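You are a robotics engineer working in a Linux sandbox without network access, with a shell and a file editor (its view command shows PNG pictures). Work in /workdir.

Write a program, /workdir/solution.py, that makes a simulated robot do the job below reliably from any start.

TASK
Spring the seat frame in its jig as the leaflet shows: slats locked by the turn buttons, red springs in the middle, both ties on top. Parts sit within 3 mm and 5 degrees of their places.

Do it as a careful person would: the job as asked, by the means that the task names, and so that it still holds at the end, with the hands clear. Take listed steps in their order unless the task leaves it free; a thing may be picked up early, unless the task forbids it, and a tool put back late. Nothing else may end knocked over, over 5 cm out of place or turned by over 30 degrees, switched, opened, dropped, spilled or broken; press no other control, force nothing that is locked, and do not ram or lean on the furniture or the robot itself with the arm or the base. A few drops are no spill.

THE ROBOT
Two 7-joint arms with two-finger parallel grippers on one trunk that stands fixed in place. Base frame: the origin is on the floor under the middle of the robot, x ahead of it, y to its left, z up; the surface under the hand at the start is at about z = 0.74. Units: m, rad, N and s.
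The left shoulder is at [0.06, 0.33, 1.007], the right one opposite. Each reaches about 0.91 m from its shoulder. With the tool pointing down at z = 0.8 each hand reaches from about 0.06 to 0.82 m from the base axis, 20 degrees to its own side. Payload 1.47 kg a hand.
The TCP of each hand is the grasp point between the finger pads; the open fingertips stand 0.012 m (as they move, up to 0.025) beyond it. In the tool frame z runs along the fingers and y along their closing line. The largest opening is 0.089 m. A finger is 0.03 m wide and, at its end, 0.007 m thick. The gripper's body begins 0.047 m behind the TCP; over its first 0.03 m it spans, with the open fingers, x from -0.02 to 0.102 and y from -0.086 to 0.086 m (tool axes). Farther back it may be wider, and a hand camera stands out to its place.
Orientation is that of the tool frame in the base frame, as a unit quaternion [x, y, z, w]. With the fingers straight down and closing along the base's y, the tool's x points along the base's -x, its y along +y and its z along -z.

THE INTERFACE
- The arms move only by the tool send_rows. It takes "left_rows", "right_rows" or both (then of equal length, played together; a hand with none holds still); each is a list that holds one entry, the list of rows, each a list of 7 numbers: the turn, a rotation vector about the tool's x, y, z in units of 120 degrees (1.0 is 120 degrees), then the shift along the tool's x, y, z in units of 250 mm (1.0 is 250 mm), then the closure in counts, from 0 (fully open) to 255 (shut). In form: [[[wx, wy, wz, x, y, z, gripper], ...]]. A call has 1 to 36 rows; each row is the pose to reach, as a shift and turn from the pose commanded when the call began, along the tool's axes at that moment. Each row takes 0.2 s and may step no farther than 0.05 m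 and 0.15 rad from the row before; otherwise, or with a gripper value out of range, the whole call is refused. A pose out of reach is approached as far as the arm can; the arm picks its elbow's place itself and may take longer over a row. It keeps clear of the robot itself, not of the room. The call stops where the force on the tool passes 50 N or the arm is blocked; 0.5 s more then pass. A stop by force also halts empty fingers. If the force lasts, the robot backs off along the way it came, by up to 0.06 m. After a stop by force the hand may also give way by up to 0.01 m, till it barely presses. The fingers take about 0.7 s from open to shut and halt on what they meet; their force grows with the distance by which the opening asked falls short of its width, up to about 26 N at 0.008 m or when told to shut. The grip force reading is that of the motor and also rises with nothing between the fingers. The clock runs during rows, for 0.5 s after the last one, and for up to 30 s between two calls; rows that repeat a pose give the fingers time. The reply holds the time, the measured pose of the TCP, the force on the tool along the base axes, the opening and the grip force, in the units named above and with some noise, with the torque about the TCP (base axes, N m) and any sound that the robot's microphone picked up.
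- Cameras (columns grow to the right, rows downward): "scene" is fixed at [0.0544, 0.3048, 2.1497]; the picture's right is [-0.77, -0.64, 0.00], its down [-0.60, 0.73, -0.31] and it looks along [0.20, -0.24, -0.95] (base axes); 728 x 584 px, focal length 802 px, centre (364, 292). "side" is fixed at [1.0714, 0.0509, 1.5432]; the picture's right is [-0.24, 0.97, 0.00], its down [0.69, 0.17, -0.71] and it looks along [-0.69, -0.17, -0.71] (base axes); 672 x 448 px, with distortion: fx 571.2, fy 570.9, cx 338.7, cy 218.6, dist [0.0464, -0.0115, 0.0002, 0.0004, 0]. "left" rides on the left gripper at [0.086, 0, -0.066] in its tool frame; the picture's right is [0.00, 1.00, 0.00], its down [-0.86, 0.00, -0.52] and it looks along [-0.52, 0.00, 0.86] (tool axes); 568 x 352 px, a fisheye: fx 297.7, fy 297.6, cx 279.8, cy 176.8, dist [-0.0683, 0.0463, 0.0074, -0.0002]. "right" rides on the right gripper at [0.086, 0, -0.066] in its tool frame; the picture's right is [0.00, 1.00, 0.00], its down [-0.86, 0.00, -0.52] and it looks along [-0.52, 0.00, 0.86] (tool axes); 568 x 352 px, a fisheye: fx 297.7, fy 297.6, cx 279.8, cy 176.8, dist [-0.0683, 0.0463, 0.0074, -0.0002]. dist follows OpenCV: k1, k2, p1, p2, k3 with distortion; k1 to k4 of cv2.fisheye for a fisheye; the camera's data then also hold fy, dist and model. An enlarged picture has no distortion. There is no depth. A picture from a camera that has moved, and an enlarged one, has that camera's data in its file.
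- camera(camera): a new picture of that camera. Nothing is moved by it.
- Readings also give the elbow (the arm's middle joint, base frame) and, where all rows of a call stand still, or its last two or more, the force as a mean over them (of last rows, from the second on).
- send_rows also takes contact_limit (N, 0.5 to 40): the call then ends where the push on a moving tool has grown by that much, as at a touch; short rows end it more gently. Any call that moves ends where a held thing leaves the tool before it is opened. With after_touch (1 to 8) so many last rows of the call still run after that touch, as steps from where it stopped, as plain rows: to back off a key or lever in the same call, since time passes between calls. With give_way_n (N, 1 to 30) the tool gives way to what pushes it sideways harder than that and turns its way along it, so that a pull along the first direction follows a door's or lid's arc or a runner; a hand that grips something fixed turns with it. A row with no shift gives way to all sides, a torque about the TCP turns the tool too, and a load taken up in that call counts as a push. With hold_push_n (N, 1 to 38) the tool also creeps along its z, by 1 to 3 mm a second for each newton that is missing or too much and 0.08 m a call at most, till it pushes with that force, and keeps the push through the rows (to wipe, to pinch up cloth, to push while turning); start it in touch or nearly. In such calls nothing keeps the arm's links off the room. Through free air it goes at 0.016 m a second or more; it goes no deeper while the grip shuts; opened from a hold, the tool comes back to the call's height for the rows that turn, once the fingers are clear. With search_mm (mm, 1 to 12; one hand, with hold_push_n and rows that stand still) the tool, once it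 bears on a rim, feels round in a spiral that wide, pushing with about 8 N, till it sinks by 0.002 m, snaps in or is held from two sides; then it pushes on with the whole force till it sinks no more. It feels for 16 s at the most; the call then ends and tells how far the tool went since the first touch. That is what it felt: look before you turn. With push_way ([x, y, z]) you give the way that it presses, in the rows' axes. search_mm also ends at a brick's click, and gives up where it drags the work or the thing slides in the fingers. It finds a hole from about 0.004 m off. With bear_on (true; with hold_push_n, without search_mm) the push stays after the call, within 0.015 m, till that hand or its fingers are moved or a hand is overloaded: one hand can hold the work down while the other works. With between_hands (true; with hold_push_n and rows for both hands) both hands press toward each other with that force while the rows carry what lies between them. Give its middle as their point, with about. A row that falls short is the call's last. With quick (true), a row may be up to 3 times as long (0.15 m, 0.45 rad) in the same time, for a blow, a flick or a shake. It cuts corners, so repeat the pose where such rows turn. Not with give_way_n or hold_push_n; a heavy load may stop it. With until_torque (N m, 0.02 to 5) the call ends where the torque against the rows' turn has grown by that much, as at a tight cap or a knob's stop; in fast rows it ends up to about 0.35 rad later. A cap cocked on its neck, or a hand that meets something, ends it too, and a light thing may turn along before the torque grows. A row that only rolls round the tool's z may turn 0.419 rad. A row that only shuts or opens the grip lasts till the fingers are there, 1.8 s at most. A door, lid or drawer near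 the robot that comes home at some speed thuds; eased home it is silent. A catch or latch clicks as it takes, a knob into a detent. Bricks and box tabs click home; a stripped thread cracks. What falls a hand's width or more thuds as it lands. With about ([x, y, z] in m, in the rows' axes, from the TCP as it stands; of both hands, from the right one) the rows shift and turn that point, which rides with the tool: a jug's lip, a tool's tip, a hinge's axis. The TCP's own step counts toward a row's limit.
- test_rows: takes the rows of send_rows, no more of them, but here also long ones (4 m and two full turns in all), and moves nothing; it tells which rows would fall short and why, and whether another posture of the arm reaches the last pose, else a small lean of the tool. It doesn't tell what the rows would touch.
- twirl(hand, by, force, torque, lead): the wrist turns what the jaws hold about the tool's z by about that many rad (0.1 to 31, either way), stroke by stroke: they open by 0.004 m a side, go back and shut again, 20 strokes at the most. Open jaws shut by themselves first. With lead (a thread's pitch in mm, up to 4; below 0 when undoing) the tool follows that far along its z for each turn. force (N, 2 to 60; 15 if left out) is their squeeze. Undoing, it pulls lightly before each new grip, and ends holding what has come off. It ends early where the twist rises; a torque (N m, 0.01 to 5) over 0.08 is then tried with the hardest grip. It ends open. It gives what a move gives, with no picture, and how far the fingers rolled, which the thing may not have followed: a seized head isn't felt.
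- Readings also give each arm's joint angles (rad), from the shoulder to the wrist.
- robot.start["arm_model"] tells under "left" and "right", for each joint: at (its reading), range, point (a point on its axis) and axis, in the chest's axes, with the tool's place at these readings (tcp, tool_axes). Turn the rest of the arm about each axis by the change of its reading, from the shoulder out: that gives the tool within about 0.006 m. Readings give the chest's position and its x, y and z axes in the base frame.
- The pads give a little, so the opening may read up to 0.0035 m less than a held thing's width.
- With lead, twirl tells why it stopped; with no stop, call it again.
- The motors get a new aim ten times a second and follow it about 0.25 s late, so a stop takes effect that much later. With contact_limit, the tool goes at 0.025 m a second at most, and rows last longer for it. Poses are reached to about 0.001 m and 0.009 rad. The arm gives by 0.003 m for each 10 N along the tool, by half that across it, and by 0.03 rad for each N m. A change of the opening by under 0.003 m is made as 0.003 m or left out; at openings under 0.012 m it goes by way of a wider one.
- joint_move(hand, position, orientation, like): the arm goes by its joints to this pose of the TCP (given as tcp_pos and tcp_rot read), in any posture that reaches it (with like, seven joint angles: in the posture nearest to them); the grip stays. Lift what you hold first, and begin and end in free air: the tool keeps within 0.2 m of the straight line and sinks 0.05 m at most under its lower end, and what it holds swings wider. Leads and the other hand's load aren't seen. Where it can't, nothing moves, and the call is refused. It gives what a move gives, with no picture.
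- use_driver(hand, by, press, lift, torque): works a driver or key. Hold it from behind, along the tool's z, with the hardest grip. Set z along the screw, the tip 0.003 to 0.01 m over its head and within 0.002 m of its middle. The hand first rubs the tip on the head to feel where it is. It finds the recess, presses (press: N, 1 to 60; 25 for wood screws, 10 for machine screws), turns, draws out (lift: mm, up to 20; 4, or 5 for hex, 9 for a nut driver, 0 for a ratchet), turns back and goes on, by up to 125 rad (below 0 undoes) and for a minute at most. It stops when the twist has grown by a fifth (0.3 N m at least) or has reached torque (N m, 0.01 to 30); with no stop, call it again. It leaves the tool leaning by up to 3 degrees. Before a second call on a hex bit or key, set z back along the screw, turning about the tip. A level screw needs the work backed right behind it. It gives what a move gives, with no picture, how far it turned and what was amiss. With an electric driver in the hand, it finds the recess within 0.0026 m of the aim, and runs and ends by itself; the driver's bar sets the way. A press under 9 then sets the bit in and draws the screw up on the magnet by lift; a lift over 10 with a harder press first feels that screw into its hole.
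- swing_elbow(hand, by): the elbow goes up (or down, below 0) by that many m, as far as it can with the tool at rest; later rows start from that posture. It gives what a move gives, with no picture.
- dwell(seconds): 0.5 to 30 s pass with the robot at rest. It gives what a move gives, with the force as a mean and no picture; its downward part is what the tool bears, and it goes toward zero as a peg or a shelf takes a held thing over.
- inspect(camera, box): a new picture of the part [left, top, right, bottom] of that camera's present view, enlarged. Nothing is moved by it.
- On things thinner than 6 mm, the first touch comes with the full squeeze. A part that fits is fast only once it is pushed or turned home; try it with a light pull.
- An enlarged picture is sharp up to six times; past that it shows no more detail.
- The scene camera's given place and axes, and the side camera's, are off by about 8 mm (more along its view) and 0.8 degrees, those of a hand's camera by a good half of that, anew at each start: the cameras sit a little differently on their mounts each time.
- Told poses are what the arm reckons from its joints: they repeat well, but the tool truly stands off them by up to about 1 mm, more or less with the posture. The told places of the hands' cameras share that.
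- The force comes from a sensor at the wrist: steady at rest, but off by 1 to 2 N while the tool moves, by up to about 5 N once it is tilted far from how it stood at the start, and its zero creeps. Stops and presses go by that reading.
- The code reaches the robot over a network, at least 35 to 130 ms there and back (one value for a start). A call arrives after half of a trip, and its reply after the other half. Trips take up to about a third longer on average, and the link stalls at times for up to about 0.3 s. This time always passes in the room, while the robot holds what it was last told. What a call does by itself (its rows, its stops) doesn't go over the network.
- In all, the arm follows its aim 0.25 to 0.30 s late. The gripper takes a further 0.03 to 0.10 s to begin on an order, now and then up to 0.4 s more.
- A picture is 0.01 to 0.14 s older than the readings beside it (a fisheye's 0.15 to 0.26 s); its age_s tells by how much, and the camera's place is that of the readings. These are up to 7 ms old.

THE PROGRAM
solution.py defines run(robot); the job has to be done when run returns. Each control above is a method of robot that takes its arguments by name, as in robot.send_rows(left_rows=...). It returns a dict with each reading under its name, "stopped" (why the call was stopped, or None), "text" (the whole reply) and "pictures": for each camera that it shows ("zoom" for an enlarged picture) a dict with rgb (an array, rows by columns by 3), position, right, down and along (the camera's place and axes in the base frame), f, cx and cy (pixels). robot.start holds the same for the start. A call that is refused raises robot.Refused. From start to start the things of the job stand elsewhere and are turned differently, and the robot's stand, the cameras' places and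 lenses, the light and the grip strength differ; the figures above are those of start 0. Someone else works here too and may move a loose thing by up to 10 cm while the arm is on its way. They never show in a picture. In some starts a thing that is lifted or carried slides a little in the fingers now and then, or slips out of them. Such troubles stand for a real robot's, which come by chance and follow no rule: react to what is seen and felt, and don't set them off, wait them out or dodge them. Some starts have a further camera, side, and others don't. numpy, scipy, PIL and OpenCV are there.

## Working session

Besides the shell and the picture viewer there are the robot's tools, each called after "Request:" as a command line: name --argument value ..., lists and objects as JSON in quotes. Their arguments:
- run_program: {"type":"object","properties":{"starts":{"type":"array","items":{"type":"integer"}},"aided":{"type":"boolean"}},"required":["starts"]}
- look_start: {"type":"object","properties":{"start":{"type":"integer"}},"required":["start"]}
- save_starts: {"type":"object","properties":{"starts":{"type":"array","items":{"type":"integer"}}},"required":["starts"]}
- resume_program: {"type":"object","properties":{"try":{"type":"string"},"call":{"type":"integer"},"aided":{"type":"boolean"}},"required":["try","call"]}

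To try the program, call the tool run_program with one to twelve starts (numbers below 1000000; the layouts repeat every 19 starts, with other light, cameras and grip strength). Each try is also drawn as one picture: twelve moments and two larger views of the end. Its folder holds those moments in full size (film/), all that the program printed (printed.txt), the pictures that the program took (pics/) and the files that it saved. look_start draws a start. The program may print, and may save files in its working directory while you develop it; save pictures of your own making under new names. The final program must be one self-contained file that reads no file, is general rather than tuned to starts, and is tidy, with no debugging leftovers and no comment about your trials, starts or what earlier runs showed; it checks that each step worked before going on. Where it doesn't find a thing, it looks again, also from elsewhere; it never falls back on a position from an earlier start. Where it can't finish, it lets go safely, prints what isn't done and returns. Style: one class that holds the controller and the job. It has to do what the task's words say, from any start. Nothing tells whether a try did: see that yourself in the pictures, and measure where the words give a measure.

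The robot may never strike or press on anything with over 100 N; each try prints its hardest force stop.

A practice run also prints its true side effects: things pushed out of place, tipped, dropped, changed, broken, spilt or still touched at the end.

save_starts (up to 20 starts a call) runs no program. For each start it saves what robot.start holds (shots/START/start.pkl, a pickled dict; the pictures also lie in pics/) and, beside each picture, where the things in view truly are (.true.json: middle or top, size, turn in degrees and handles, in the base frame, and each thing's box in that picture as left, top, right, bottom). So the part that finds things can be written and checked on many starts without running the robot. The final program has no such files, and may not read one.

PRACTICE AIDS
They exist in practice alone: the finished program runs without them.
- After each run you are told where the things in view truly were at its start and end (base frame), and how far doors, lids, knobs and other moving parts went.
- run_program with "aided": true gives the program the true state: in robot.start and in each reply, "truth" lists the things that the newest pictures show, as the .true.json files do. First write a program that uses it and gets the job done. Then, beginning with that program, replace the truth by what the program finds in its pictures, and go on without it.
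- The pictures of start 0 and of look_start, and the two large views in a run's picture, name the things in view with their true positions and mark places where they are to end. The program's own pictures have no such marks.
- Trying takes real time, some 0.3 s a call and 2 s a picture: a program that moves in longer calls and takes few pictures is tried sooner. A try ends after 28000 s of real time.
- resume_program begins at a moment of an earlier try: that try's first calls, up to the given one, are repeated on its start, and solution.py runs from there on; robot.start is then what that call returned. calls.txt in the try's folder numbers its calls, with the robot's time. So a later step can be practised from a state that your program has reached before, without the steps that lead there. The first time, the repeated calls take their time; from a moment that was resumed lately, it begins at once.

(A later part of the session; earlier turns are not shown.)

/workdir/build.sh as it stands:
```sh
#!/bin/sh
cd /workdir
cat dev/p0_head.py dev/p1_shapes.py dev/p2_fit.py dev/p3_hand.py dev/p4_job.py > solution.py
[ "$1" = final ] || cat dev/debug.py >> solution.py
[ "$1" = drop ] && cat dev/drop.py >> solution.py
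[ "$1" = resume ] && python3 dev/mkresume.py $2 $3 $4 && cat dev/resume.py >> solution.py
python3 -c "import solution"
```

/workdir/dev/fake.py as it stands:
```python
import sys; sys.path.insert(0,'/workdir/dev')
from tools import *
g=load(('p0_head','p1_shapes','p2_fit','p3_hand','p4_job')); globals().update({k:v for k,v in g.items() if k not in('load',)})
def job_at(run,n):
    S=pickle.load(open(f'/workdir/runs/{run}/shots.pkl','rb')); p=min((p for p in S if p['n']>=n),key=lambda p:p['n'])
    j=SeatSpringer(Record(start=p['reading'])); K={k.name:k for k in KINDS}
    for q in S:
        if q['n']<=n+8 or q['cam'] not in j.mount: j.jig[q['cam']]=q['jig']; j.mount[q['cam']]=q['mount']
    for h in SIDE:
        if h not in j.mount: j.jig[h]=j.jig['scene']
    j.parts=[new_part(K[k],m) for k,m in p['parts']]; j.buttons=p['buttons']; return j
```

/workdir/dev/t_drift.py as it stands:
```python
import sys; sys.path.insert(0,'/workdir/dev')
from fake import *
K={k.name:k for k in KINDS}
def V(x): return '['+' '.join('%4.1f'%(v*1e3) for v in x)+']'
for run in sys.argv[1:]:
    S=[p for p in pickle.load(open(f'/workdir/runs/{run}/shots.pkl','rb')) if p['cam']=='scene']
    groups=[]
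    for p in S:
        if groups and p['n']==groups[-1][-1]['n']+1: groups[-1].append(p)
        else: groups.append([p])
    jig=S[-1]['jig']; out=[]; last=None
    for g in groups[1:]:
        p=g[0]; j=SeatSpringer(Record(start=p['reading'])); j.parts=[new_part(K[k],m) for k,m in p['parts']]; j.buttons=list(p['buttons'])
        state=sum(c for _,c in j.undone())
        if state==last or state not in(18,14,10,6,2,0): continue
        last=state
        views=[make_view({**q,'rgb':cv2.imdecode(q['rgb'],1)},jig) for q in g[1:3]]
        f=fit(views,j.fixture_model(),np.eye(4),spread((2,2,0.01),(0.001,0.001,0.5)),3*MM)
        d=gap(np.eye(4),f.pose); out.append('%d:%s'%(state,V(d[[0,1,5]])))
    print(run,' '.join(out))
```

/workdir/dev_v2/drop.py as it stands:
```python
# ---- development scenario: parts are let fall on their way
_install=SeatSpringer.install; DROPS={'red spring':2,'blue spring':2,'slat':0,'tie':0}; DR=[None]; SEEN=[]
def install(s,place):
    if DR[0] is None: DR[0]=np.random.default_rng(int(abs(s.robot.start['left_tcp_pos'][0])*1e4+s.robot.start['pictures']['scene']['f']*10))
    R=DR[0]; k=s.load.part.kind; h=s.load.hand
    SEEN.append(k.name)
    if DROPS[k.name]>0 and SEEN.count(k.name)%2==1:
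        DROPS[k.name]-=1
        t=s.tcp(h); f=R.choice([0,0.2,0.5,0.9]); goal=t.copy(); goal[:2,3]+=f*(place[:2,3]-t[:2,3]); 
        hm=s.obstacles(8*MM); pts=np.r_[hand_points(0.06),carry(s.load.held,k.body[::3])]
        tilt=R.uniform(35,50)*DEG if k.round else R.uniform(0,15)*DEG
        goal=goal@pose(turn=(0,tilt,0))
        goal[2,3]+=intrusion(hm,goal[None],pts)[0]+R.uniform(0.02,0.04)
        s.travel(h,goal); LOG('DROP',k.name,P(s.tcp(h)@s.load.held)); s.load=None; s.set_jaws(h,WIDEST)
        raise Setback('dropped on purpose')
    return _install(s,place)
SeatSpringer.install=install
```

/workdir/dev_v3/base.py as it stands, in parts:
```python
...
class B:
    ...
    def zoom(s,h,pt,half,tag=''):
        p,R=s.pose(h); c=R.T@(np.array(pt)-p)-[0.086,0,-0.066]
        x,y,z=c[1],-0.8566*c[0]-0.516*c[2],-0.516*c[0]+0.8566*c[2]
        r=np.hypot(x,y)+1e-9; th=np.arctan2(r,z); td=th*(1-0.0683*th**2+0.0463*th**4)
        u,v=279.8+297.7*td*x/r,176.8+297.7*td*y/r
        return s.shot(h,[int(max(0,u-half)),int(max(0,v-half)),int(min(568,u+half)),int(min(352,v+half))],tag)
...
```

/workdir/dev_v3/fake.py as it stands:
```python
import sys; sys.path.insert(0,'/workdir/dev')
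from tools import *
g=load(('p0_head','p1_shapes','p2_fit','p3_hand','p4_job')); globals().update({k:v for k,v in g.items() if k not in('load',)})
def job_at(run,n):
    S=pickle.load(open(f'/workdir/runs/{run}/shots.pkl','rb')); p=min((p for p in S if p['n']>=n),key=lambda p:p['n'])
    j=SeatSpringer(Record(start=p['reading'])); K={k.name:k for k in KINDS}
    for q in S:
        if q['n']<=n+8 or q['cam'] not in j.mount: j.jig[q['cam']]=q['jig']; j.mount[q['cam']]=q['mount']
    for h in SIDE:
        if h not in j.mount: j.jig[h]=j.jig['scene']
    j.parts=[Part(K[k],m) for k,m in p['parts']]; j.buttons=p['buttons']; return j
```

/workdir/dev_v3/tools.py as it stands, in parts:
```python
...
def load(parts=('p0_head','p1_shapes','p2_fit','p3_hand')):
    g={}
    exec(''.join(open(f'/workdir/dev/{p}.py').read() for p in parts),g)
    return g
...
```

```bash
cd /workdir && grep -h "CLOSEUP\|forgot" runs/039_start*/log.txt | cut -c1-140; python3 dev/t_drift.py 039_start64 039_start56 039_start54; awk '/PICK.*tie/{f=1} f' runs/039_start56/log.txt | cut -c1-130 | head -30
```

```text
[122 256s] CLOSEUP slat (-0.0 30.8 -0.8 y-179.7 t0.2) True (0.4 30.7 -0.5 y-179.7 t0.5) 1.00 1.00 seen 1.00
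[127 270s] CLOSEUP slat (0.4 92.8 -0.6 y-0.0 t0.2) True (1.1 92.7 -0.4 y-0.1 t0.3) 1.00 0.99 seen 1.00
[132 282s] CLOSEUP slat (-0.3 -30.9 -0.8 y0.1 t0.0) True (-0.3 -30.9 -0.6 y0.1 t0.2) 1.00 1.00 seen 1.00
[137 294s] CLOSEUP slat (-0.5 -92.9 -0.6 y0.2 t0.1) True (-0.5 -92.7 -0.7 y0.2 t0.6) 1.00 seen 1.00
[282 587s] CLOSEUP red spring (-41.8 -31.3 40.2 y70.2 t0.4) True (-42.5 -32.5 39.4 y67.4 t0.5) 0.71 0.70 seen 1.00
[287 600s] CLOSEUP red spring (41.9 -31.8 40.3 y30.5 t0.4) True (41.4 -33.4 40.0 y31.0 t0.4) 0.74 seen 1.00
[292 616s] CLOSEUP red spring (-42.6 31.1 40.6 y54.0 t0.1) True (-42.9 29.7 39.8 y49.5 t0.4) 0.75 seen 1.00
[297 629s] CLOSEUP red spring (41.7 31.2 39.8 y53.0 t0.1) True (41.1 30.1 39.9 y52.2 t0.5) 0.70 seen 1.00
[401 836s] CLOSEUP blue spring (42.0 -93.3 40.2 y-147.7 t0.1) True (41.3 -95.1 39.9 y-148.3 t0.3) 0.74 0.74 seen 1.00
[406 849s] CLOSEUP blue spring (42.0 92.6 40.4 y-152.7 t0.2) True (42.1 91.2 40.6 y-155.1 t0.4) 0.77 0.77 seen 1.00
[411 862s] CLOSEUP blue spring (-41.3 92.6 40.3 y-39.1 t0.1) True (-41.6 91.4 39.6 y-42.6 t0.4) 0.73 0.71 seen 1.00
[416 874s] CLOSEUP blue spring (-42.0 -92.8 40.1 y-110.0 t0.1) True (-43.3 -93.6 39.7 y-115.9 t0.4) 0.73 seen 1.00
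[468 975s] CLOSEUP tie (42.0 0.3 68.1 y90.0 t0.3) True (41.9 -0.9 68.2 y90.0 t0.3) 0.95 0.95 seen 0.95
[473 988s] CLOSEUP tie (-41.6 -0.3 67.7 y89.8 t0.5) True (-41.8 -1.6 68.2 y89.8 t0.3) 0.93 0.93 seen 0.95
[120 234s] CLOSEUP slat (0.2 92.8 -0.5 y179.7 t0.3) True (0.4 91.9 -0.8 y179.7 t0.3) 1.00 1.00 seen 1.00
[125 247s] CLOSEUP slat (0.2 31.0 -0.7 y179.9 t0.1) True (0.3 31.4 -0.3 y179.9 t0.3) 1.00 1.00 seen 1.00
[130 259s] CLOSEUP slat (0.5 -31.2 -0.8 y-0.2 t0.1) True (0.3 -30.5 -0.9 y-0.2 t0.1) 1.00 1.00 seen 1.00
[135 270s] CLOSEUP slat (0.0 -93.1 -0.7 y0.4 t0.2) True (-0.1 -92.6 -0.4 y0.4 t0.2) 1.00 1.00 seen 1.00
[271 526s] CLOSEUP red spring (41.9 -31.5 40.1 y34.3 t0.3) True (41.8 -30.9 39.5 y33.6 t0.4) 0.72 seen 1.00
[276 537s] CLOSEUP red spring (-41.7 -30.8 40.1 y68.9 t0.5) True (-41.8 -31.1 39.1 y66.4 t0.5) 0.69 seen 1.00
[281 550s] CLOSEUP red spring (41.9 31.8 40.7 y60.7 t0.2) True (41.3 32.6 39.5 y55.5 t0.4) 0.70 seen 1.00
[286 562s] CLOSEUP red spring (-42.0 30.5 40.2 y-11.6 t0.3) True (-42.6 30.3 39.2 y-16.5 t0.4) 0.71 seen 1.00
[373 724s] CLOSEUP blue spring (42.4 -92.4 39.9 y-147.7 t0.1) True (42.7 -92.0 39.8 y-147.7 t0.3) 0.80 0.78 seen 1.00
[378 735s] CLOSEUP blue spring (-41.9 -92.6 40.2 y131.1 t0.1) True (-41.5 -92.8 40.2 y131.5 t0.3) 0.72 0.72 seen 1.00
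[383 749s] CLOSEUP blue spring (41.6 93.0 39.9 y151.5 t0.1) True (41.5 91.4 40.1 y156.3 t0.1) 0.74 0.70 seen 1.00
[388 761s] CLOSEUP blue spring (-41.4 93.1 39.6 y-53.5 t0.3) True (-41.5 91.8 39.7 y-58.7 t0.5) 0.74 seen 1.00
[438 856s] CLOSEUP tie (41.1 0.3 68.2 y-90.1 t0.7) True (41.0 0.5 68.0 y-89.9 t0.2) 0.96 0.96 seen 0.94
[443 868s] CLOSEUP tie (-41.6 0.4 67.9 y-89.9 t0.7) True (-42.0 -0.2 68.0 y-89.6 t0.2) 0.98 0.97 seen 0.94
[112 231s] CLOSEUP slat (0.2 93.1 -0.7 y180.0 t0.2) True (0.6 93.2 -0.4 y180.0 t0.3) 0.99 seen 1.00
[117 243s] CLOSEUP slat (0.3 30.6 -0.8 y-179.9 t0.0) True (0.6 30.3 -0.5 y-179.9 t0.2) 1.00 1.00 seen 1.00
[122 255s] CLOSEUP slat (0.2 -31.4 -0.8 y-179.9 t0.1) True (0.5 -31.5 -0.6 y-179.9 t0.3) 1.00 seen 1.00
[127 266s] CLOSEUP slat (0.2 -92.8 -0.5 y-179.9 t0.1) True (-0.1 -93.0 -0.6 y-179.9 t0.5) 1.00 1.00 seen 1.00
[271 537s] CLOSEUP red spring (-41.5 -30.9 40.1 y29.0 t0.3) True (-41.8 -31.2 39.3 y28.0 t0.5) 0.73 seen 1.00
[276 548s] CLOSEUP red spring (42.1 -31.9 40.1 y70.5 t0.3) True (42.0 -32.1 39.5 y68.8 t0.5) 0.72 0.72 seen 1.00
[281 561s] CLOSEUP red spring (43.1 31.1 40.6 y172.8 t0.1) True (43.4 30.6 40.0 y174.6 t0.2) 0.78 0.78 seen 1.00
[286 572s] CLOSEUP red spring (-42.0 31.3 40.0 y-56.2 t0.1) True (-42.2 30.7 38.9 y-62.9 t0.4) 0.76 0.75 seen 1.00
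[377 751s] CLOSEUP blue spring (42.1 92.3 40.2 y-109.3 t0.0) True (42.4 92.4 39.5 y-114.8 t0.3) 0.76 seen 1.00
[382 762s] CLOSEUP blue spring (-41.8 -92.8 39.8 y-150.0 t0.1) True (-42.0 -93.5 39.8 y-149.0 t0.2) 0.76 0.76 seen 1.00
[387 774s] CLOSEUP blue spring (-41.7 92.9 40.5 y-151.1 t0.2) True (-41.5 92.9 39.9 y-154.0 t0.2) 0.76 0.75 seen 1.00
[392 785s] CLOSEUP blue spring (41.6 -93.0 39.6 y1.1 t0.3) True (41.9 -93.1 39.6 y0.5 t0.4) 0.73 seen 1.00
[446 883s] CLOSEUP tie (-41.7 -0.1 68.1 y90.0 t0.1) True (-41.8 -0.4 68.3 y90.1 t0.4) 0.96 0.96 seen 0.95
[451 894s] CLOSEUP tie (-41.7 -0.1 68.1 y90.0 t0.1) True (-41.6 -0.6 68.2 y90.1 t0.2) 0.96 0.95 seen 0.97
[456 906s] CLOSEUP tie (41.9 -0.4 68.4 y90.1 t0.7) True (42.6 -0.7 68.3 y90.3 t0.3) 0.97 0.96 seen 0.95
[461 918s] CLOSEUP tie (41.9 -0.4 68.4 y90.1 t0.7) True (42.3 -0.9 68.2 y90.2 t0.1) 0.99 0.99 seen 0.95
039_start64 18:[-0.0 -0.1  0.1] 14:[ 0.0  0.2  0.6] 10:[ 0.1 -0.3  0.7] 6:[ 0.1 -0.3  0.6] 2:[ 0.1 -0.3  0.8] 0:[ 0.0 -0.3  0.5]
039_start56 18:[-0.1 -0.1  0.5] 14:[ 0.1 -0.4  0.7] 10:[ 0.4  0.2  5.0] 6:[ 0.4  0.2  4.7] 2:[ 0.4  0.2  4.8] 0:[ 0.1  0.2  5.7]
039_start54 18:[ 0.1 -0.1  0.3] 14:[ 0.2 -0.1  0.3] 10:[-0.3 -1.4 -1.0] 6:[-0.3 -1.5 -1.5] 2:[-0.3 -1.4 -0.9] 0:[-0.5 -1.4 -1.0]
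[388 761s] PICK right tie (-14.4 -391.0 -31.9 y0.1 t1.1)  pitch 1 span 12
[391 767s]   locate (-15.1 -390.0 -30.7 y-0.1 t0.5) moved [-0.7 0.9 1.3 -26.5 5.8 -4.2] 0.88 0.86 seen 0.77
[393 772s]   approach False [-0.4 -0.3 0.5 -2.6 5.1 -1.4] F [-0.6, -0.3, 1.7] j7 -0.073 str 0.512
[394 773s]   gripped w 0.0121 held [-0.8 0.0 38.4]
[394 773s]  install (42.0 0.0 69.0 y90.0 t0.0)
[398 782s]   load True moved [0.4 -0.5 0.0 0.1 1.6 -1.7] 0.99 0.99 seen 0.42
[398 782s]   frame [-0.1 0.6 0.1 0.9 0.4 5.4]
[402 788s]   settle [-0.2 0.1 -0.1 -3.3 -0.6 4.8]
[403 791s]   approach True [0.2 -0.5 1.2 -3.3 2.2 -3.7] F [0.2, 0.1, 0.0] j7 2.094 str 0.618
[407 795s]   frame [-0.3 0.3 0.1 1.1 0.3 5.4]
[407 795s]   locate (40.9 0.8 68.3 y-89.8 t0.7) moved [0.3 -0.7 -0.1 -15.0 -0.3 1.7] 0.94 0.94 seen 0.74
[407 795s]   released (41.1 0.3 68.2 y-90.1 t0.7)
[407 795s] PICK left tie (-16.5 394.9 -27.1 y0.2 t1.3)  pitch 1 span 12
[412 809s]   locate (-12.2 393.2 -28.6 y-0.1 t1.3) moved [4.3 -1.8 -1.5 4.3 -15.4 -5.0] 0.86 0.86 seen 0.74
[414 814s]   approach False [-0.2 0.5 0.8 -2.6 -1.8 3.3] F [0.3, 1.0, 0.3] j7 0.379 str 0.492
[415 815s]   gripped w 0.0121 held [-0.3 0.0 38.3]
[415 815s]  install (-42.0 0.0 69.0 y90.0 t0.0)
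[419 825s]   load True moved [0.0 -0.5 0.4 0.3 2.3 -1.3] 0.93 0.92 seen 0.40
[419 825s]   frame [-0.4 -2.1 3.3 -0.3 -0.5 0.4]
[422 829s]   settle [0.1 0.1 0.2 3.1 -4.3 -3.2]
[423 832s]   approach True [0.2 -0.1 1.5 -1.2 -0.1 -1.8] F [0.3, 1.0, 1.3] j7 -0.52 str 0.636
[427 836s]   frame [-0.4 -2.0 3.3 -0.3 -0.5 0.7]
[427 836s]   locate (-42.1 -1.6 71.2 y-89.9 t0.8) moved [-0.3 0.4 -0.5 11.6 1.5 3.5] 0.99 0.99 seen 0.74
[427 836s]   released (-41.6 0.4 67.9 y-89.9 t0.7)
[436 850s]   frame [-0.1 0.5 -0.0 1.1 0.5 5.4]
[438 856s] CLOSEUP tie (41.1 0.3 68.2 y-90.1 t0.7) True (41.0 0.5 68.0 y-89.9 t0.2) 0.96 0.96 seen 0.94
[441 862s]   frame [-0.4 0.3 -0.2 1.1 0.4 5.5]
[443 868s] CLOSEUP tie (-41.6 0.4 67.9 y-89.9 t0.7) True (-42.0 -0.2 68.0 y-89.6 t0.2) 0.98 0.97 seen 0.94
[443 868s] survey tie missing [0, 0, 0, 0] buttons [90, 90, 90, 90] 
[443 868s] ## The seat frame is sprung. | 0.98 0.97 seen 0.94
```

```bash
cd /workdir && grep -v "send_rows\|dwell" runs/038_start56/calls.txt | tail -22 | awk '{printf "%s:%s(%d) ", $1, substr($4,1,4), $2}'; echo; ls runs/038_start56/pics | grep png | tail -20 | tr '\n' ' '; python3 - <<'EOF'
import glob,cv2,numpy as np,json
fs=sorted(glob.glob('/workdir/runs/038_start56/pics/*zoom.png'))
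H=[f for f in fs if json.load(open(f[:-4]+'.json'))['position'][2]<1.5][-7:]
ims=[]
for f in H[1:]:
    im=cv2.resize(cv2.imread(f),(520,520)); cv2.putText(im,f.split('/')[-1],(5,22),0,0.7,(0,255,255),2); ims.append(im)
cv2.imwrite('/workdir/v/a.png',np.vstack([np.hstack(ims[:3]),np.hstack(ims[3:])]))
EOF
```

```text
319:insp(607) 320:insp(608) 321:insp(608) 322:insp(608) 325:insp(614) 332:insp(630) 339:insp(639) 341:join(646) 342:insp(646) 343:insp(646) 344:insp(646) 345:insp(647) 348:insp(653) 350:join(659) 353:insp(666) 360:insp(682) 370:insp(695) 372:join(702) 373:insp(702) 374:insp(702) 375:insp(702) 376:insp(702) 
358_zoom.png 361_zoom.png 362_zoom.png 363_zoom.png 364_zoom.png 367_zoom.png 375_zoom.png 382_zoom.png 385_zoom.png 386_zoom.png 387_zoom.png 388_zoom.png 391_zoom.png 397_zoom.png 404_zoom.png 414_zoom.png 418_zoom.png 419_zoom.png 420_zoom.png 421_zoom.png 
```

View /workdir/v/a.png

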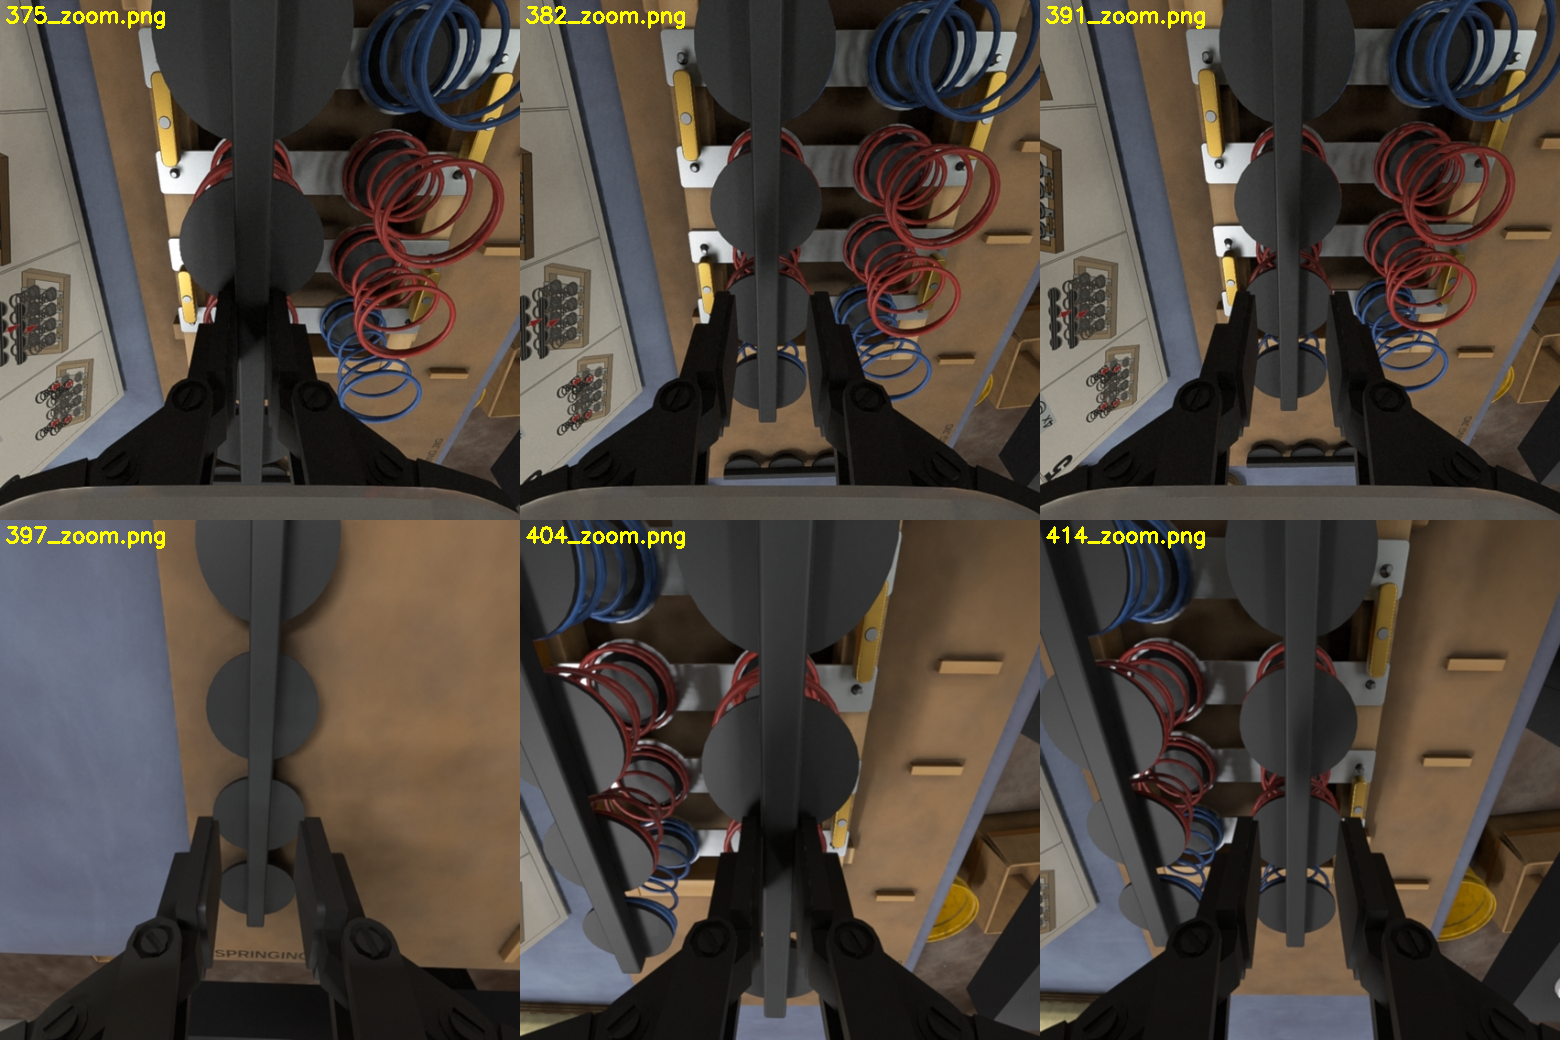

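```bash
cd /workdir && ./build.sh final && wc -l solution.py && awk 'length>120' solution.py | wc -l && python3 -c "import ast;ast.parse(open('solution.py').read())" && grep -n "^class \|^def \|^import \|^from " solution.py && grep -n -i "debug\|open(\|truth\|pickle\|imwrite\|start [0-9]" solution.py; cp solution.py dev/final_candidate3.py; ls
```

```text
1592 solution.py
0
7:from itertools import product
8:from types import SimpleNamespace as Record
10:import cv2
11:import numpy as np
12:from scipy.optimize import least_squares, linear_sum_assignment
13:from scipy.spatial.transform import Rotation
22:def pose(position=(0, 0, 0), turn=(0, 0, 0)):
27:def flat(x=0.0, y=0.0, z=0.0, yaw=0.0):
32:def nudge(step):
39:def gap(first, second):
45:def carry(matrix, points):
49:def heading(matrix):
53:def lean(matrix):
58:def wrap(angle, period=2 * np.pi):
62:def apart(first, second):
67:def nearest(poses, matrix):
71:def raised(matrix, by):
75:def spread(shift_mm, turn_deg):
100:def colour_channels(rgb):
113:def circle(x, y, radius, count):
120:def oblong(half_x, half_y, step, corner):
132:def wall(outline, foot, top, channel, keep=None, hollow=False, far_only=False, fine=False):
147:def joined(walls):
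151:def placed(walls, matrix):
156:def boss_model():
160:def slat_model(channel=STEEL):
170:def tie_model(close):
178:def pivot_model():
182:def button_model():
186:def frame_model(button_angles, slats):
201:def spring_model(channel):
217:def solid(drums):
228:def spring_kind(name, channel, rows):
261:def new_part(kind, matrix):
269:def cloud(part):
273:def upright(kind, matrix):
278:def aligned(kind, place, matrix):
284:def sits_at(part, place):
290:def is_seated(part):
294:def is_astray(part):
300:def lies_over(upper, lower):
311:def make_view(picture, jig, fix=np.eye(4)):
323:def project(view, points):
330:def sample(image, pixels, outside=0):
335:def flagged(mask, pixels):
343:def hide(view, points, margin):
350:def claim(views, model, matrix):
359:def probe(view, model, matrix, reach):
408:def fit(views, model, start, sigma, reach=4 * MM):
440:def refit(views, model, start, sigma, pitch, reach=2 * MM):
446:def wire_map(view, channel):
453:def scorer(views, model, near, slack):
491:def distinct(poses, scores, count, spacing):
501:def search(views, model, guesses, sigma, slack=3 * MM, count=6):
516:def merit(found):
520:def shaken(sigma, count):
525:def spots(low, high, step):
530:def scattered(positions, attitudes):
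537:def find_parts(views, kind, missing):
588:def shows_bosses(view, matrix):
592:def button_angle(views, index, frame=np.eye(4)):
619:def other_hand(hand):
623:def tool(x, y, z, yaw, pitch=0.0):
628:def tool_yaw(matrix):
632:def backed(matrix, by):
636:def tip_length(opening):
641:def grasp_offset(kind):
646:def tool_poses(kind, matrix, offset):
651:def grasps(kind, matrix, capsized=False):
679:def by_an_end(held):
684:def span(kind, held):
691:def gape(kind, held):
696:def slant(held):
701:def stance(kind, held):
716:def finger_sections(opening, side):
725:def hand_points(opening):
737:def hide_hand(view, tcp, opening, margin):
745:def solve_mount(sightings):
770:def map_cells(points):
775:def height_map(clouds, margin):
787:def intrusion(heights, poses, points):
793:def off_board(positions, margin):
799:def paced(poses, step, rate):
811:class Setback(Exception):
815:class SeatSpringer:
1591:def run(robot):
build.sh
dev
dev_v1
dev_v2
dev_v3
dev_v4
mont.py
pics
runs
shots
solution.py
start0
tr.py
v
```

```bash
cd /workdir && sed -n 1,420p solution.py
```

```text
"""Springs a seat frame in its jig: slats, turn buttons, red springs, blue springs, ties.

Parts are found in the overhead picture, measured again by the hand cameras just before
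they are gripped and just before they are set down, and lowered under a force limit.
Poses are 4 x 4 matrices in the base frame; lengths are metres, angles radians.
"""
from itertools import product
from types import SimpleNamespace as Record

import cv2
import numpy as np
from scipy.optimize import least_squares, linear_sum_assignment
from scipy.spatial.transform import Rotation

MM = 0.001
DEG = np.pi / 180
UP = np.array([0.0, 0.0, 1.0])


# ---------------------------------------------------------------- poses

def pose(position=(0, 0, 0), turn=(0, 0, 0)):
    """The pose with this position and this rotation vector."""
    return nudge(np.array([*position, *turn], float))


def flat(x=0.0, y=0.0, z=0.0, yaw=0.0):
    """A level pose."""
    return pose((x, y, z), (0, 0, yaw))


def nudge(step):
    """The pose of a six-vector (shift, then rotation vector), or the poses of many."""
    matrix = np.tile(np.eye(4), step.shape[:-1] + (1, 1))
    matrix[..., :3, :3], matrix[..., :3, 3] = Rotation.from_rotvec(step[..., 3:]).as_matrix(), step[..., :3]
    return matrix


def gap(first, second):
    """The six-vector that leads from one pose to another, in the first one's axes."""
    between = np.linalg.inv(first) @ second
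    return np.r_[between[:3, 3], Rotation.from_matrix(between[:3, :3]).as_rotvec()]


def carry(matrix, points):
    return np.asarray(points) @ matrix[:3, :3].T + matrix[:3, 3]


def heading(matrix):
    return np.arctan2(matrix[1, 0], matrix[0, 0])


def lean(matrix):
    """How far a pose's z axis leans from the vertical."""
    return np.arccos(np.clip(matrix[2, 2], -1, 1))


def wrap(angle, period=2 * np.pi):
    return (angle + period / 2) % period - period / 2


def apart(first, second):
    """The horizontal distance between two poses."""
    return np.linalg.norm(first[:2, 3] - second[:2, 3])


def nearest(poses, matrix):
    return min(poses, key=lambda other: abs(other - matrix).sum())


def raised(matrix, by):
    return flat(z=by) @ matrix


def spread(shift_mm, turn_deg):
    """Six standard deviations from millimetres and degrees (one value or three of each)."""
    return np.r_[np.ones(3) * shift_mm * MM, np.ones(3) * turn_deg * DEG]


# ---------------------------------------------------------------- the things of the job
# Jig axes: the origin is the middle of the seat frame's top face, x runs along the slats.
# A slat's and a tie's origin is the middle of its underside, x along it; a spring's is its
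# middle, z along its axis.

TABLE_HEIGHT = 0.74
TABLE, BOARD = -42 * MM, -30 * MM
BOARD_CORNERS = np.array([[-205, -440], [155, 440]]) * MM
FRAME_HALF = np.array([101.8, 161.8]) * MM
RAIL = 21.7 * MM
PIN_X, BOSS_X, END_X = 91 * MM, 42 * MM, 84 * MM
SLAT_Y = np.array([-93, -31, 31, 93]) * MM
BUTTONS = list(product((-PIN_X, PIN_X), (62 * MM, -62 * MM)))
BUTTON_TOP, LOCKED = 14.3 * MM, np.pi / 2
PLATE, PLUG, BOSS_RADIUS = 3 * MM, 9 * MM, 21.3 * MM
SPRING_HALF, SPRING_RADIUS, WIRE = 37.5 * MM, 26 * MM, 1.5 * MM

STEEL, DARK, WOOD, BRASS, PIVOT, BLACK, RED, BLUE, CONTRAST = range(9)


def colour_channels(rgb):
    """For each material a picture in which it is brighter than what usually surrounds it.

    The last keeps all three colours, with the shadows lifted, for edges of any contrast.
    """
    red, green, blue = cv2.split(rgb)
    low, high = rgb.min(2), rgb.max(2)
    brass = 0.5 * (red + green) - 1.5 * blue
    return [1.5 * low - high, -0.4 * (red + green + blue), 0.5 * (red + green), brass, -brass,
            20 * (0.65 * np.sqrt(low) - np.sqrt(high)), red - green - np.maximum(green - blue, 2 * (blue - green)),
            blue - red, 20 * np.sqrt(rgb)]


def circle(x, y, radius, count):
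    """Points on a circle and their outward normals."""
    angle = (np.arange(count) + 0.5) * 2 * np.pi / count
    normals = np.c_[np.cos(angle), np.sin(angle)]
    return normals * radius + (x, y), normals


def oblong(half_x, half_y, step, corner):
    """Points on a rectangle's sides, short of its corners, and their outward normals."""
    points, normals = [], []
    for normal, depth, half in (((1, 0), half_x, half_y), ((0, 1), half_y, half_x)):
        along = np.linspace(corner - half, half - corner, max(2, int(2 * (half - corner) / step) + 1))
        for sign in (1, -1):
            out = sign * np.array(normal, float)
            points += [out * depth + np.array(normal[::-1]) * t for t in along]
            normals += [out] * len(along)
    return np.array(points), np.array(normals)


def wall(outline, foot, top, channel, keep=None, hollow=False, far_only=False, fine=False):
    """Samples of an upright wall: top and foot, outward normal, and the channel it shows in.

    A wall that is far_only makes a clear edge only where it faces away from the camera;
    a fine one is too small to search for.
    """
    points, normals = outline
    if keep is not None:
        points, normals = points[keep(points)], normals[keep(points)]
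    ones = np.ones(len(points))
    return Record(top=np.c_[points, top * ones], foot=np.c_[points, foot * ones],
                  out=np.c_[-normals if hollow else normals, 0 * ones], channel=np.full(len(points), channel),
                  far_only=np.full(len(points), far_only), fine=np.full(len(points), fine))


def joined(walls):
    return Record(**{key: np.concatenate([vars(w)[key] for w in walls]) for key in vars(walls[0])})


def placed(walls, matrix):
    return Record(**{**vars(walls), "top": carry(matrix, walls.top), "foot": carry(matrix, walls.foot),
                     "out": walls.out @ matrix[:3, :3].T})


def boss_model():
    return joined([wall(circle(x, 0, BOSS_RADIUS, 32), PLATE, 7.2 * MM, DARK) for x in (-BOSS_X, BOSS_X)])


def slat_model(channel=STEEL):
    walls = [boss_model(), wall(oblong(102 * MM, 14 * MM, 4 * MM, 3 * MM), PLATE, PLATE, channel,
                                keep=lambda p: abs(abs(p[:, 0]) - BOSS_X) > 25 * MM)]
    for side in (-1, 1):
        walls += [wall(circle(side * BOSS_X, 0, 27 * MM, 40), PLATE, PLATE, channel,
                       keep=lambda p: abs(p[:, 1]) > 16 * MM),
                  wall(circle(side * PIN_X, 0, 3 * MM, 10), PLATE, PLATE, channel, hollow=True, fine=True)]
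    return joined(walls)


def tie_model(close):
    """A tie's four black discs. Close up it may shine, so any edge counts, and its rib shows too."""
    discs = [wall(circle(x, 0, SPRING_RADIUS, 36), PLUG, PLUG + PLATE, CONTRAST if close else BLACK,
                  keep=lambda p: abs(p[:, 1]) > 9 * MM) for x in SLAT_Y]
    rib = wall(oblong(118 * MM, 5.7 * MM, 8 * MM, 2 * MM), 21.7 * MM, 21.7 * MM, CONTRAST)
    return joined(discs + [rib] * close)


def pivot_model():
    return wall(circle(0, 0, 2.8 * MM, 14), BUTTON_TOP, 15 * MM, PIVOT, fine=True)


def button_model():
    return joined([wall(oblong(24.6 * MM, 4.7 * MM, 4 * MM, 3.5 * MM), 3.5 * MM, BUTTON_TOP, BRASS), pivot_model()])


def frame_model(button_angles, slats):
    """The frame's rails, pins and buttons (at an angle of None, the pivot alone), less what slats hide."""
    def bare(points):
        covered = [(y, 12 * MM) for _, y in BUTTONS] + [(y, 17 * MM) for y in slats]
        return np.all([abs(points[:, 1] - y) > half for y, half in covered], axis=0)

    walls = [wall(oblong(*half, 10 * MM, 6 * MM), BOARD, -1.3 * MM, WOOD, bare, hollow, far_only=True)
             for half, hollow in ((FRAME_HALF, False), (FRAME_HALF - RAIL, True))]
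    walls += [wall(circle(x, y, 1.3 * MM, 8), 8.2 * MM, 8.4 * MM, STEEL, fine=True)
              for x, y in product((-PIN_X, PIN_X), SLAT_Y) if y not in slats]
    walls += [placed(pivot_model(), flat(x, y)) if angle is None else placed(button_model(), flat(x, y, 0, -angle))
              for (x, y), angle in zip(BUTTONS, button_angles)]
    return joined(walls)


def spring_model(channel):
    """Points and tangents along a spring's wire: an hourglass coil between two rings."""
    def coil(t):
        angle = np.pi * (4.5 * t + 0.5)
        radius = np.interp(abs(t), [0, 0.25, 0.5, 0.75], [16.8, 18.4, 22.4, 24.5]) * MM
        return np.c_[radius * np.cos(angle), radius * np.sin(angle), (SPRING_HALF - WIRE) * t]

    t = np.linspace(-0.93, 0.93, 130)
    ring, out = circle(0, 0, SPRING_RADIUS - WIRE, 36)
    rings = [np.c_[ring, np.full(len(ring), side * (SPRING_HALF - WIRE))] for side in (-1, 1)]
    around = np.c_[-out[:, 1], out[:, 0], np.zeros(len(ring))]
    tangent = np.r_[coil(t + 1e-4) - coil(t), around, around]
    return Record(wire=np.vstack([coil(t), *rings]), channel=channel,
                  tangent=tangent / np.linalg.norm(tangent, axis=1, keepdims=True))


def solid(drums):
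    """Points that fill upright drums, each given as x, y, radius, foot and top."""
    points = []
    for x, y, radius, foot, top in drums:
        for z in np.linspace(foot, top, int((top - foot) / (5 * MM)) + 2):
            for r in np.arange(radius, 0, -4 * MM) if z in (foot, top) else [radius]:
                ring = circle(x, y, r, int(2 * np.pi * r / (4 * MM)) + 1)[0]
                points.append(np.c_[ring, np.full(len(ring), z)])
    return np.vstack(points)


def spring_kind(name, channel, rows):
    model = spring_model(channel)
    return Record(name=name, model=model, close_model=model, slack=3 * MM, pitch=0, round=True,
                  width=2 * SPRING_RADIUS,
                  body=solid([(0, 0, SPRING_RADIUS, -SPRING_HALF, SPRING_HALF)]), base=-SPRING_HALF,
                  grip_top=SPRING_HALF, bite=18 * MM, gap=7 * MM, entry=9 * MM,
                  sure=0.6, sigma=spread((4, 4, 2), (4, 4, 30)),
                  places=[flat(x, y, PLATE + SPRING_HALF) for y in rows for x in (BOSS_X, -BOSS_X)])


# A kind of part is gripped `bite` deep below `grip_top` across its `width`, by fingers that
# open by `gap` a side. `base` is its lowest height; it sinks by `entry` into its place.
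# A match above `sure` needs no second search; `sigma` is how far a first guess may be off.
# Hand cameras search for `close_model` with this `slack`. Its outline repeats at `pitch`.
SLAT = Record(name="slat", model=slat_model(), close_model=slat_model(), slack=3 * MM, pitch=2 * BOSS_X,
              round=False, width=28 * MM, base=0.0,
              body=solid([(x, 0, 14 * MM, 0, PLATE) for x in np.linspace(-89, 89, 16) * MM]
                         + [(x, 0, r, 0, z) for x in (-BOSS_X, BOSS_X)
                            for r, z in ((27 * MM, PLATE), (BOSS_RADIUS, 12 * MM))]),
              grip_top=PLATE, bite=9.5 * MM, gap=7 * MM, entry=10 * MM,
              sure=0.85, sigma=spread(5, (8, 3, 4)), places=[flat(0, y) for y in SLAT_Y])
RED_SPRING = spring_kind("red spring", RED, SLAT_Y[[1, 2]])
BLUE_SPRING = spring_kind("blue spring", BLUE, SLAT_Y[[0, 3]])
TIE = Record(name="tie", model=tie_model(False), close_model=tie_model(True), slack=2 * MM, pitch=62 * MM,
             round=False, width=12 * MM, base=0.0,
             body=solid([(x, 0, 6 * MM, PLUG, 22 * MM) for x in np.linspace(-113, 113, 39) * MM]
                        + [(x, 0, SPRING_RADIUS, 0, PLUG + PLATE) for x in SLAT_Y]),
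             grip_top=22 * MM, bite=9 * MM, gap=8 * MM, entry=PLUG,
             sure=0.8, sigma=spread(5, (8, 3, 4)),
             places=[flat(x, 0, PLATE + 2 * SPRING_HALF - PLUG, np.pi / 2) for x in (BOSS_X, -BOSS_X)])
KINDS = [SLAT, RED_SPRING, BLUE_SPRING, TIE]


def new_part(kind, matrix):
    """One loose or seated part, with its last known pose.

    A capsized slat lies on its bosses; its pose is that of an upright one with the same outline.
    """
    return Record(kind=kind, pose=matrix, capsized=False)


def cloud(part):
    return carry(part.pose, part.kind.body)


def upright(kind, matrix):
    """A spring is the same either way up: the one of its two poses whose axis points up."""
    return matrix @ pose(turn=(0, np.pi, 0)) if kind.round and matrix[2, 2] < 0 else matrix


def aligned(kind, place, matrix):
    """The place turned about its axis, as the part's symmetry allows, to lie nearest to the pose."""
    turn = heading(np.linalg.inv(place) @ matrix)
    return place @ flat(yaw=turn if kind.round else np.pi * round(turn / np.pi))


def sits_at(part, place):
    error = gap(aligned(part.kind, place, part.pose), part.pose)
    return (np.hypot(*error[:2]) < 2.5 * MM and abs(error[2]) < 2.3 * MM and np.linalg.norm(error[3:]) < 4 * DEG
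            and not part.capsized)


def is_seated(part):
    return any(sits_at(part, place) for place in part.kind.places)


def is_astray(part):
    """Whether a part lies over the frame without sitting in a place of its own."""
    over_frame = np.all(abs(cloud(part)[:, :2]) < FRAME_HALF, axis=1)
    return over_frame.any() and not is_seated(part)


def lies_over(upper, lower):
    distance = np.linalg.norm(cloud(upper)[:, :2] - lower.pose[:2, 3], axis=1).min()
    return upper.pose[2, 3] > lower.pose[2, 3] + 15 * MM and distance < 15 * MM


# ---------------------------------------------------------------- pictures

FAIR_MATCH = 0.47
RANDOM = np.random.default_rng(0)


def make_view(picture, jig, fix=np.eye(4)):
    """A pinhole picture in jig axes: its told pose, its corrected pose and its colour channels."""
    told = pose(picture["position"])
    axes = np.array([picture["right"], picture["down"], picture["along"]], float).T
    told[:3, :3] = Rotation.from_matrix(axes).as_matrix()
    told = np.linalg.inv(jig) @ told
    rgb = cv2.GaussianBlur(np.asarray(picture["rgb"], np.float32), (0, 0), 0.7)
    return Record(rgb=rgb, channels=colour_channels(rgb), told=told, pose=told @ fix, f=picture["f"],
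                  centre=np.array([picture["cx"], picture["cy"]]) - 0.5,
                  hidden=np.zeros(rgb.shape[:2], np.uint8), taken=np.zeros(rgb.shape[:2], np.uint8))


def project(view, points):
    """Pixels and depths of points."""
    local = (points - view.pose[:3, 3]) @ view.pose[:3, :3]
    depth = np.maximum(local[..., 2], 1e-3)
    return view.f * local[..., :2] / depth[..., None] + view.centre, depth


def sample(image, pixels, outside=0):
    pixels = np.clip(pixels, -9999, 9999).astype(np.float32)
    return cv2.remap(image, pixels, None, cv2.INTER_LINEAR, borderValue=outside)


def flagged(mask, pixels):
    """Which of these pixels are set in the mask or lie outside the picture."""
    height, width = mask.shape
    column, row = np.round(np.clip(pixels, -1, 9999)).astype(int).T
    inside = (column > 2) & (row > 2) & (column < width - 3) & (row < height - 3)
    return ~inside | (mask[row.clip(0, height - 1), column.clip(0, width - 1)] > 0)


def hide(view, points, margin):
    """Marks the convex hull of these points as out of sight."""
    hull = cv2.convexHull(np.clip(project(view, points)[0], -9999, 9999).astype(np.int32))
    cv2.fillConvexPoly(view.hidden, hull, 1)
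    cv2.polylines(view.hidden, [hull], True, 1, 2 * margin)


def claim(views, model, matrix):
    """Marks a thing's outline as explained, so that no second thing is found on it."""
    points, width = (model.wire, 2.7 * MM) if hasattr(model, "wire") else (model.top, 4.5 * MM)
    for view in views:
        pixels, depth = project(view, carry(matrix, points))
        for pixel, radius in zip(np.clip(pixels, -999, 9999), width * view.f / np.maximum(depth, 0.05)):
            cv2.circle(view.taken, tuple(int(p + 0.5) for p in pixel), int(radius + 0.5), 1, -1)


def probe(view, model, matrix, reach):
    """Looks across the model's outline for edges (for wire: ridges) within reach of it.

    Gives for each sample in sight how far off the feature lies, how that distance changes
    with the pose, the size of a pixel there and the feature's strength.
    """
    eye = carry(np.linalg.inv(matrix), view.pose[:3, 3])
    is_wire = hasattr(model, "wire")
    if is_wire:
        points, tangents, usable = model.wire, model.tangent, True
        channel = np.full(len(points), model.channel)
    else:
        near = (model.out * (eye - model.top)).sum(1) > 0
        points, usable = np.where(near[:, None], model.foot, model.top), ~(near & model.far_only)
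        tangents, channel = np.cross(UP, model.out) * np.sign(eye[2]), model.channel
    pixels, depth = project(view, carry(matrix, points))
    usable = usable & ~flagged(view.hidden, pixels) & (depth > 0.02)
    if not usable.any():
        return None
    points, tangents, channel, pixels, depth = (a[usable] for a in (points, tangents, channel, pixels, depth))
    along = project(view, carry(matrix, points + 0.1 * MM * tangents))[0] - pixels
    along /= np.linalg.norm(along, axis=1, keepdims=True) + 1e-12
    across = np.c_[-along[:, 1], along[:, 0]]
    scale = view.f / depth
    span = np.maximum(reach * scale, 2.0)
    steps = np.linspace(-1, 1, 25)
    offsets = span[:, None] * steps
    width = np.maximum(WIRE * scale * 1.5, 2.0) if is_wire else np.maximum(span / 12, 1.0)
    taps = ((-1, -0.5), (0, 1), (1, -0.5)) if is_wire else ((-1, 1), (1, -1))
    response = np.zeros(offsets.shape, np.float32)
    for index in np.unique(channel):
        rows, total = channel == index, 0
        for (tap, weight), slide in product(taps, (-1, 1)):
            where = (offsets[rows] + tap * width[rows, None])[..., None] * across[rows, None]
            where += (pixels[rows] + slide * along[rows])[:, None]
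            total = total + weight / 2 * sample(view.channels[index], where)
        response[rows] = np.linalg.norm(total, axis=2) if index == CONTRAST else total
    peaks = (response[:, 1:-1] >= response[:, :-2]) & (response[:, 1:-1] > response[:, 2:])
    best = np.argmax(response[:, 1:-1] * peaks * np.exp(-steps[1:-1] ** 2), axis=1) + 1
    rows = np.arange(len(best))
    before, strength, after = (response[rows, best + k] for k in (-1, 0, 1))
    fraction = np.clip(0.5 * (before - after) / np.minimum(before - 2 * strength + after, -1e-6), -1, 1)
    ray = (pixels - view.centre) / view.f
    pull = np.c_[across, -(across * ray).sum(1)] @ view.pose[:3, :3].T @ matrix[:3, :3]
    return Record(miss=(steps[best] + fraction / 12) * span / scale, slope=np.c_[pull, np.cross(points, pull)],
                  pixel=1 / scale, strength=strength * peaks[rows, best - 1], usable=usable, pixels=pixels,
                  free=~flagged(view.taken, pixels))


def fit(views, model, start, sigma, reach=4 * MM):
    """The pose near the start, held to it by sigma, at which the model meets the pictures.

    With it come the share of the outline that was in sight, the share of that which
    matched, the share that matched and is not claimed by another thing, and the
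    information matrix.
    """
    matrix, stiffness = start, np.diag(1 / sigma ** 2)
    spans = [reach]
    while spans[-1] > 1.2 * MM:
        spans.append(spans[-1] * 0.7)
    for span in spans + spans[-1:]:
        probes = [p for p in (probe(view, model, matrix, span) for view in views) if p]
```

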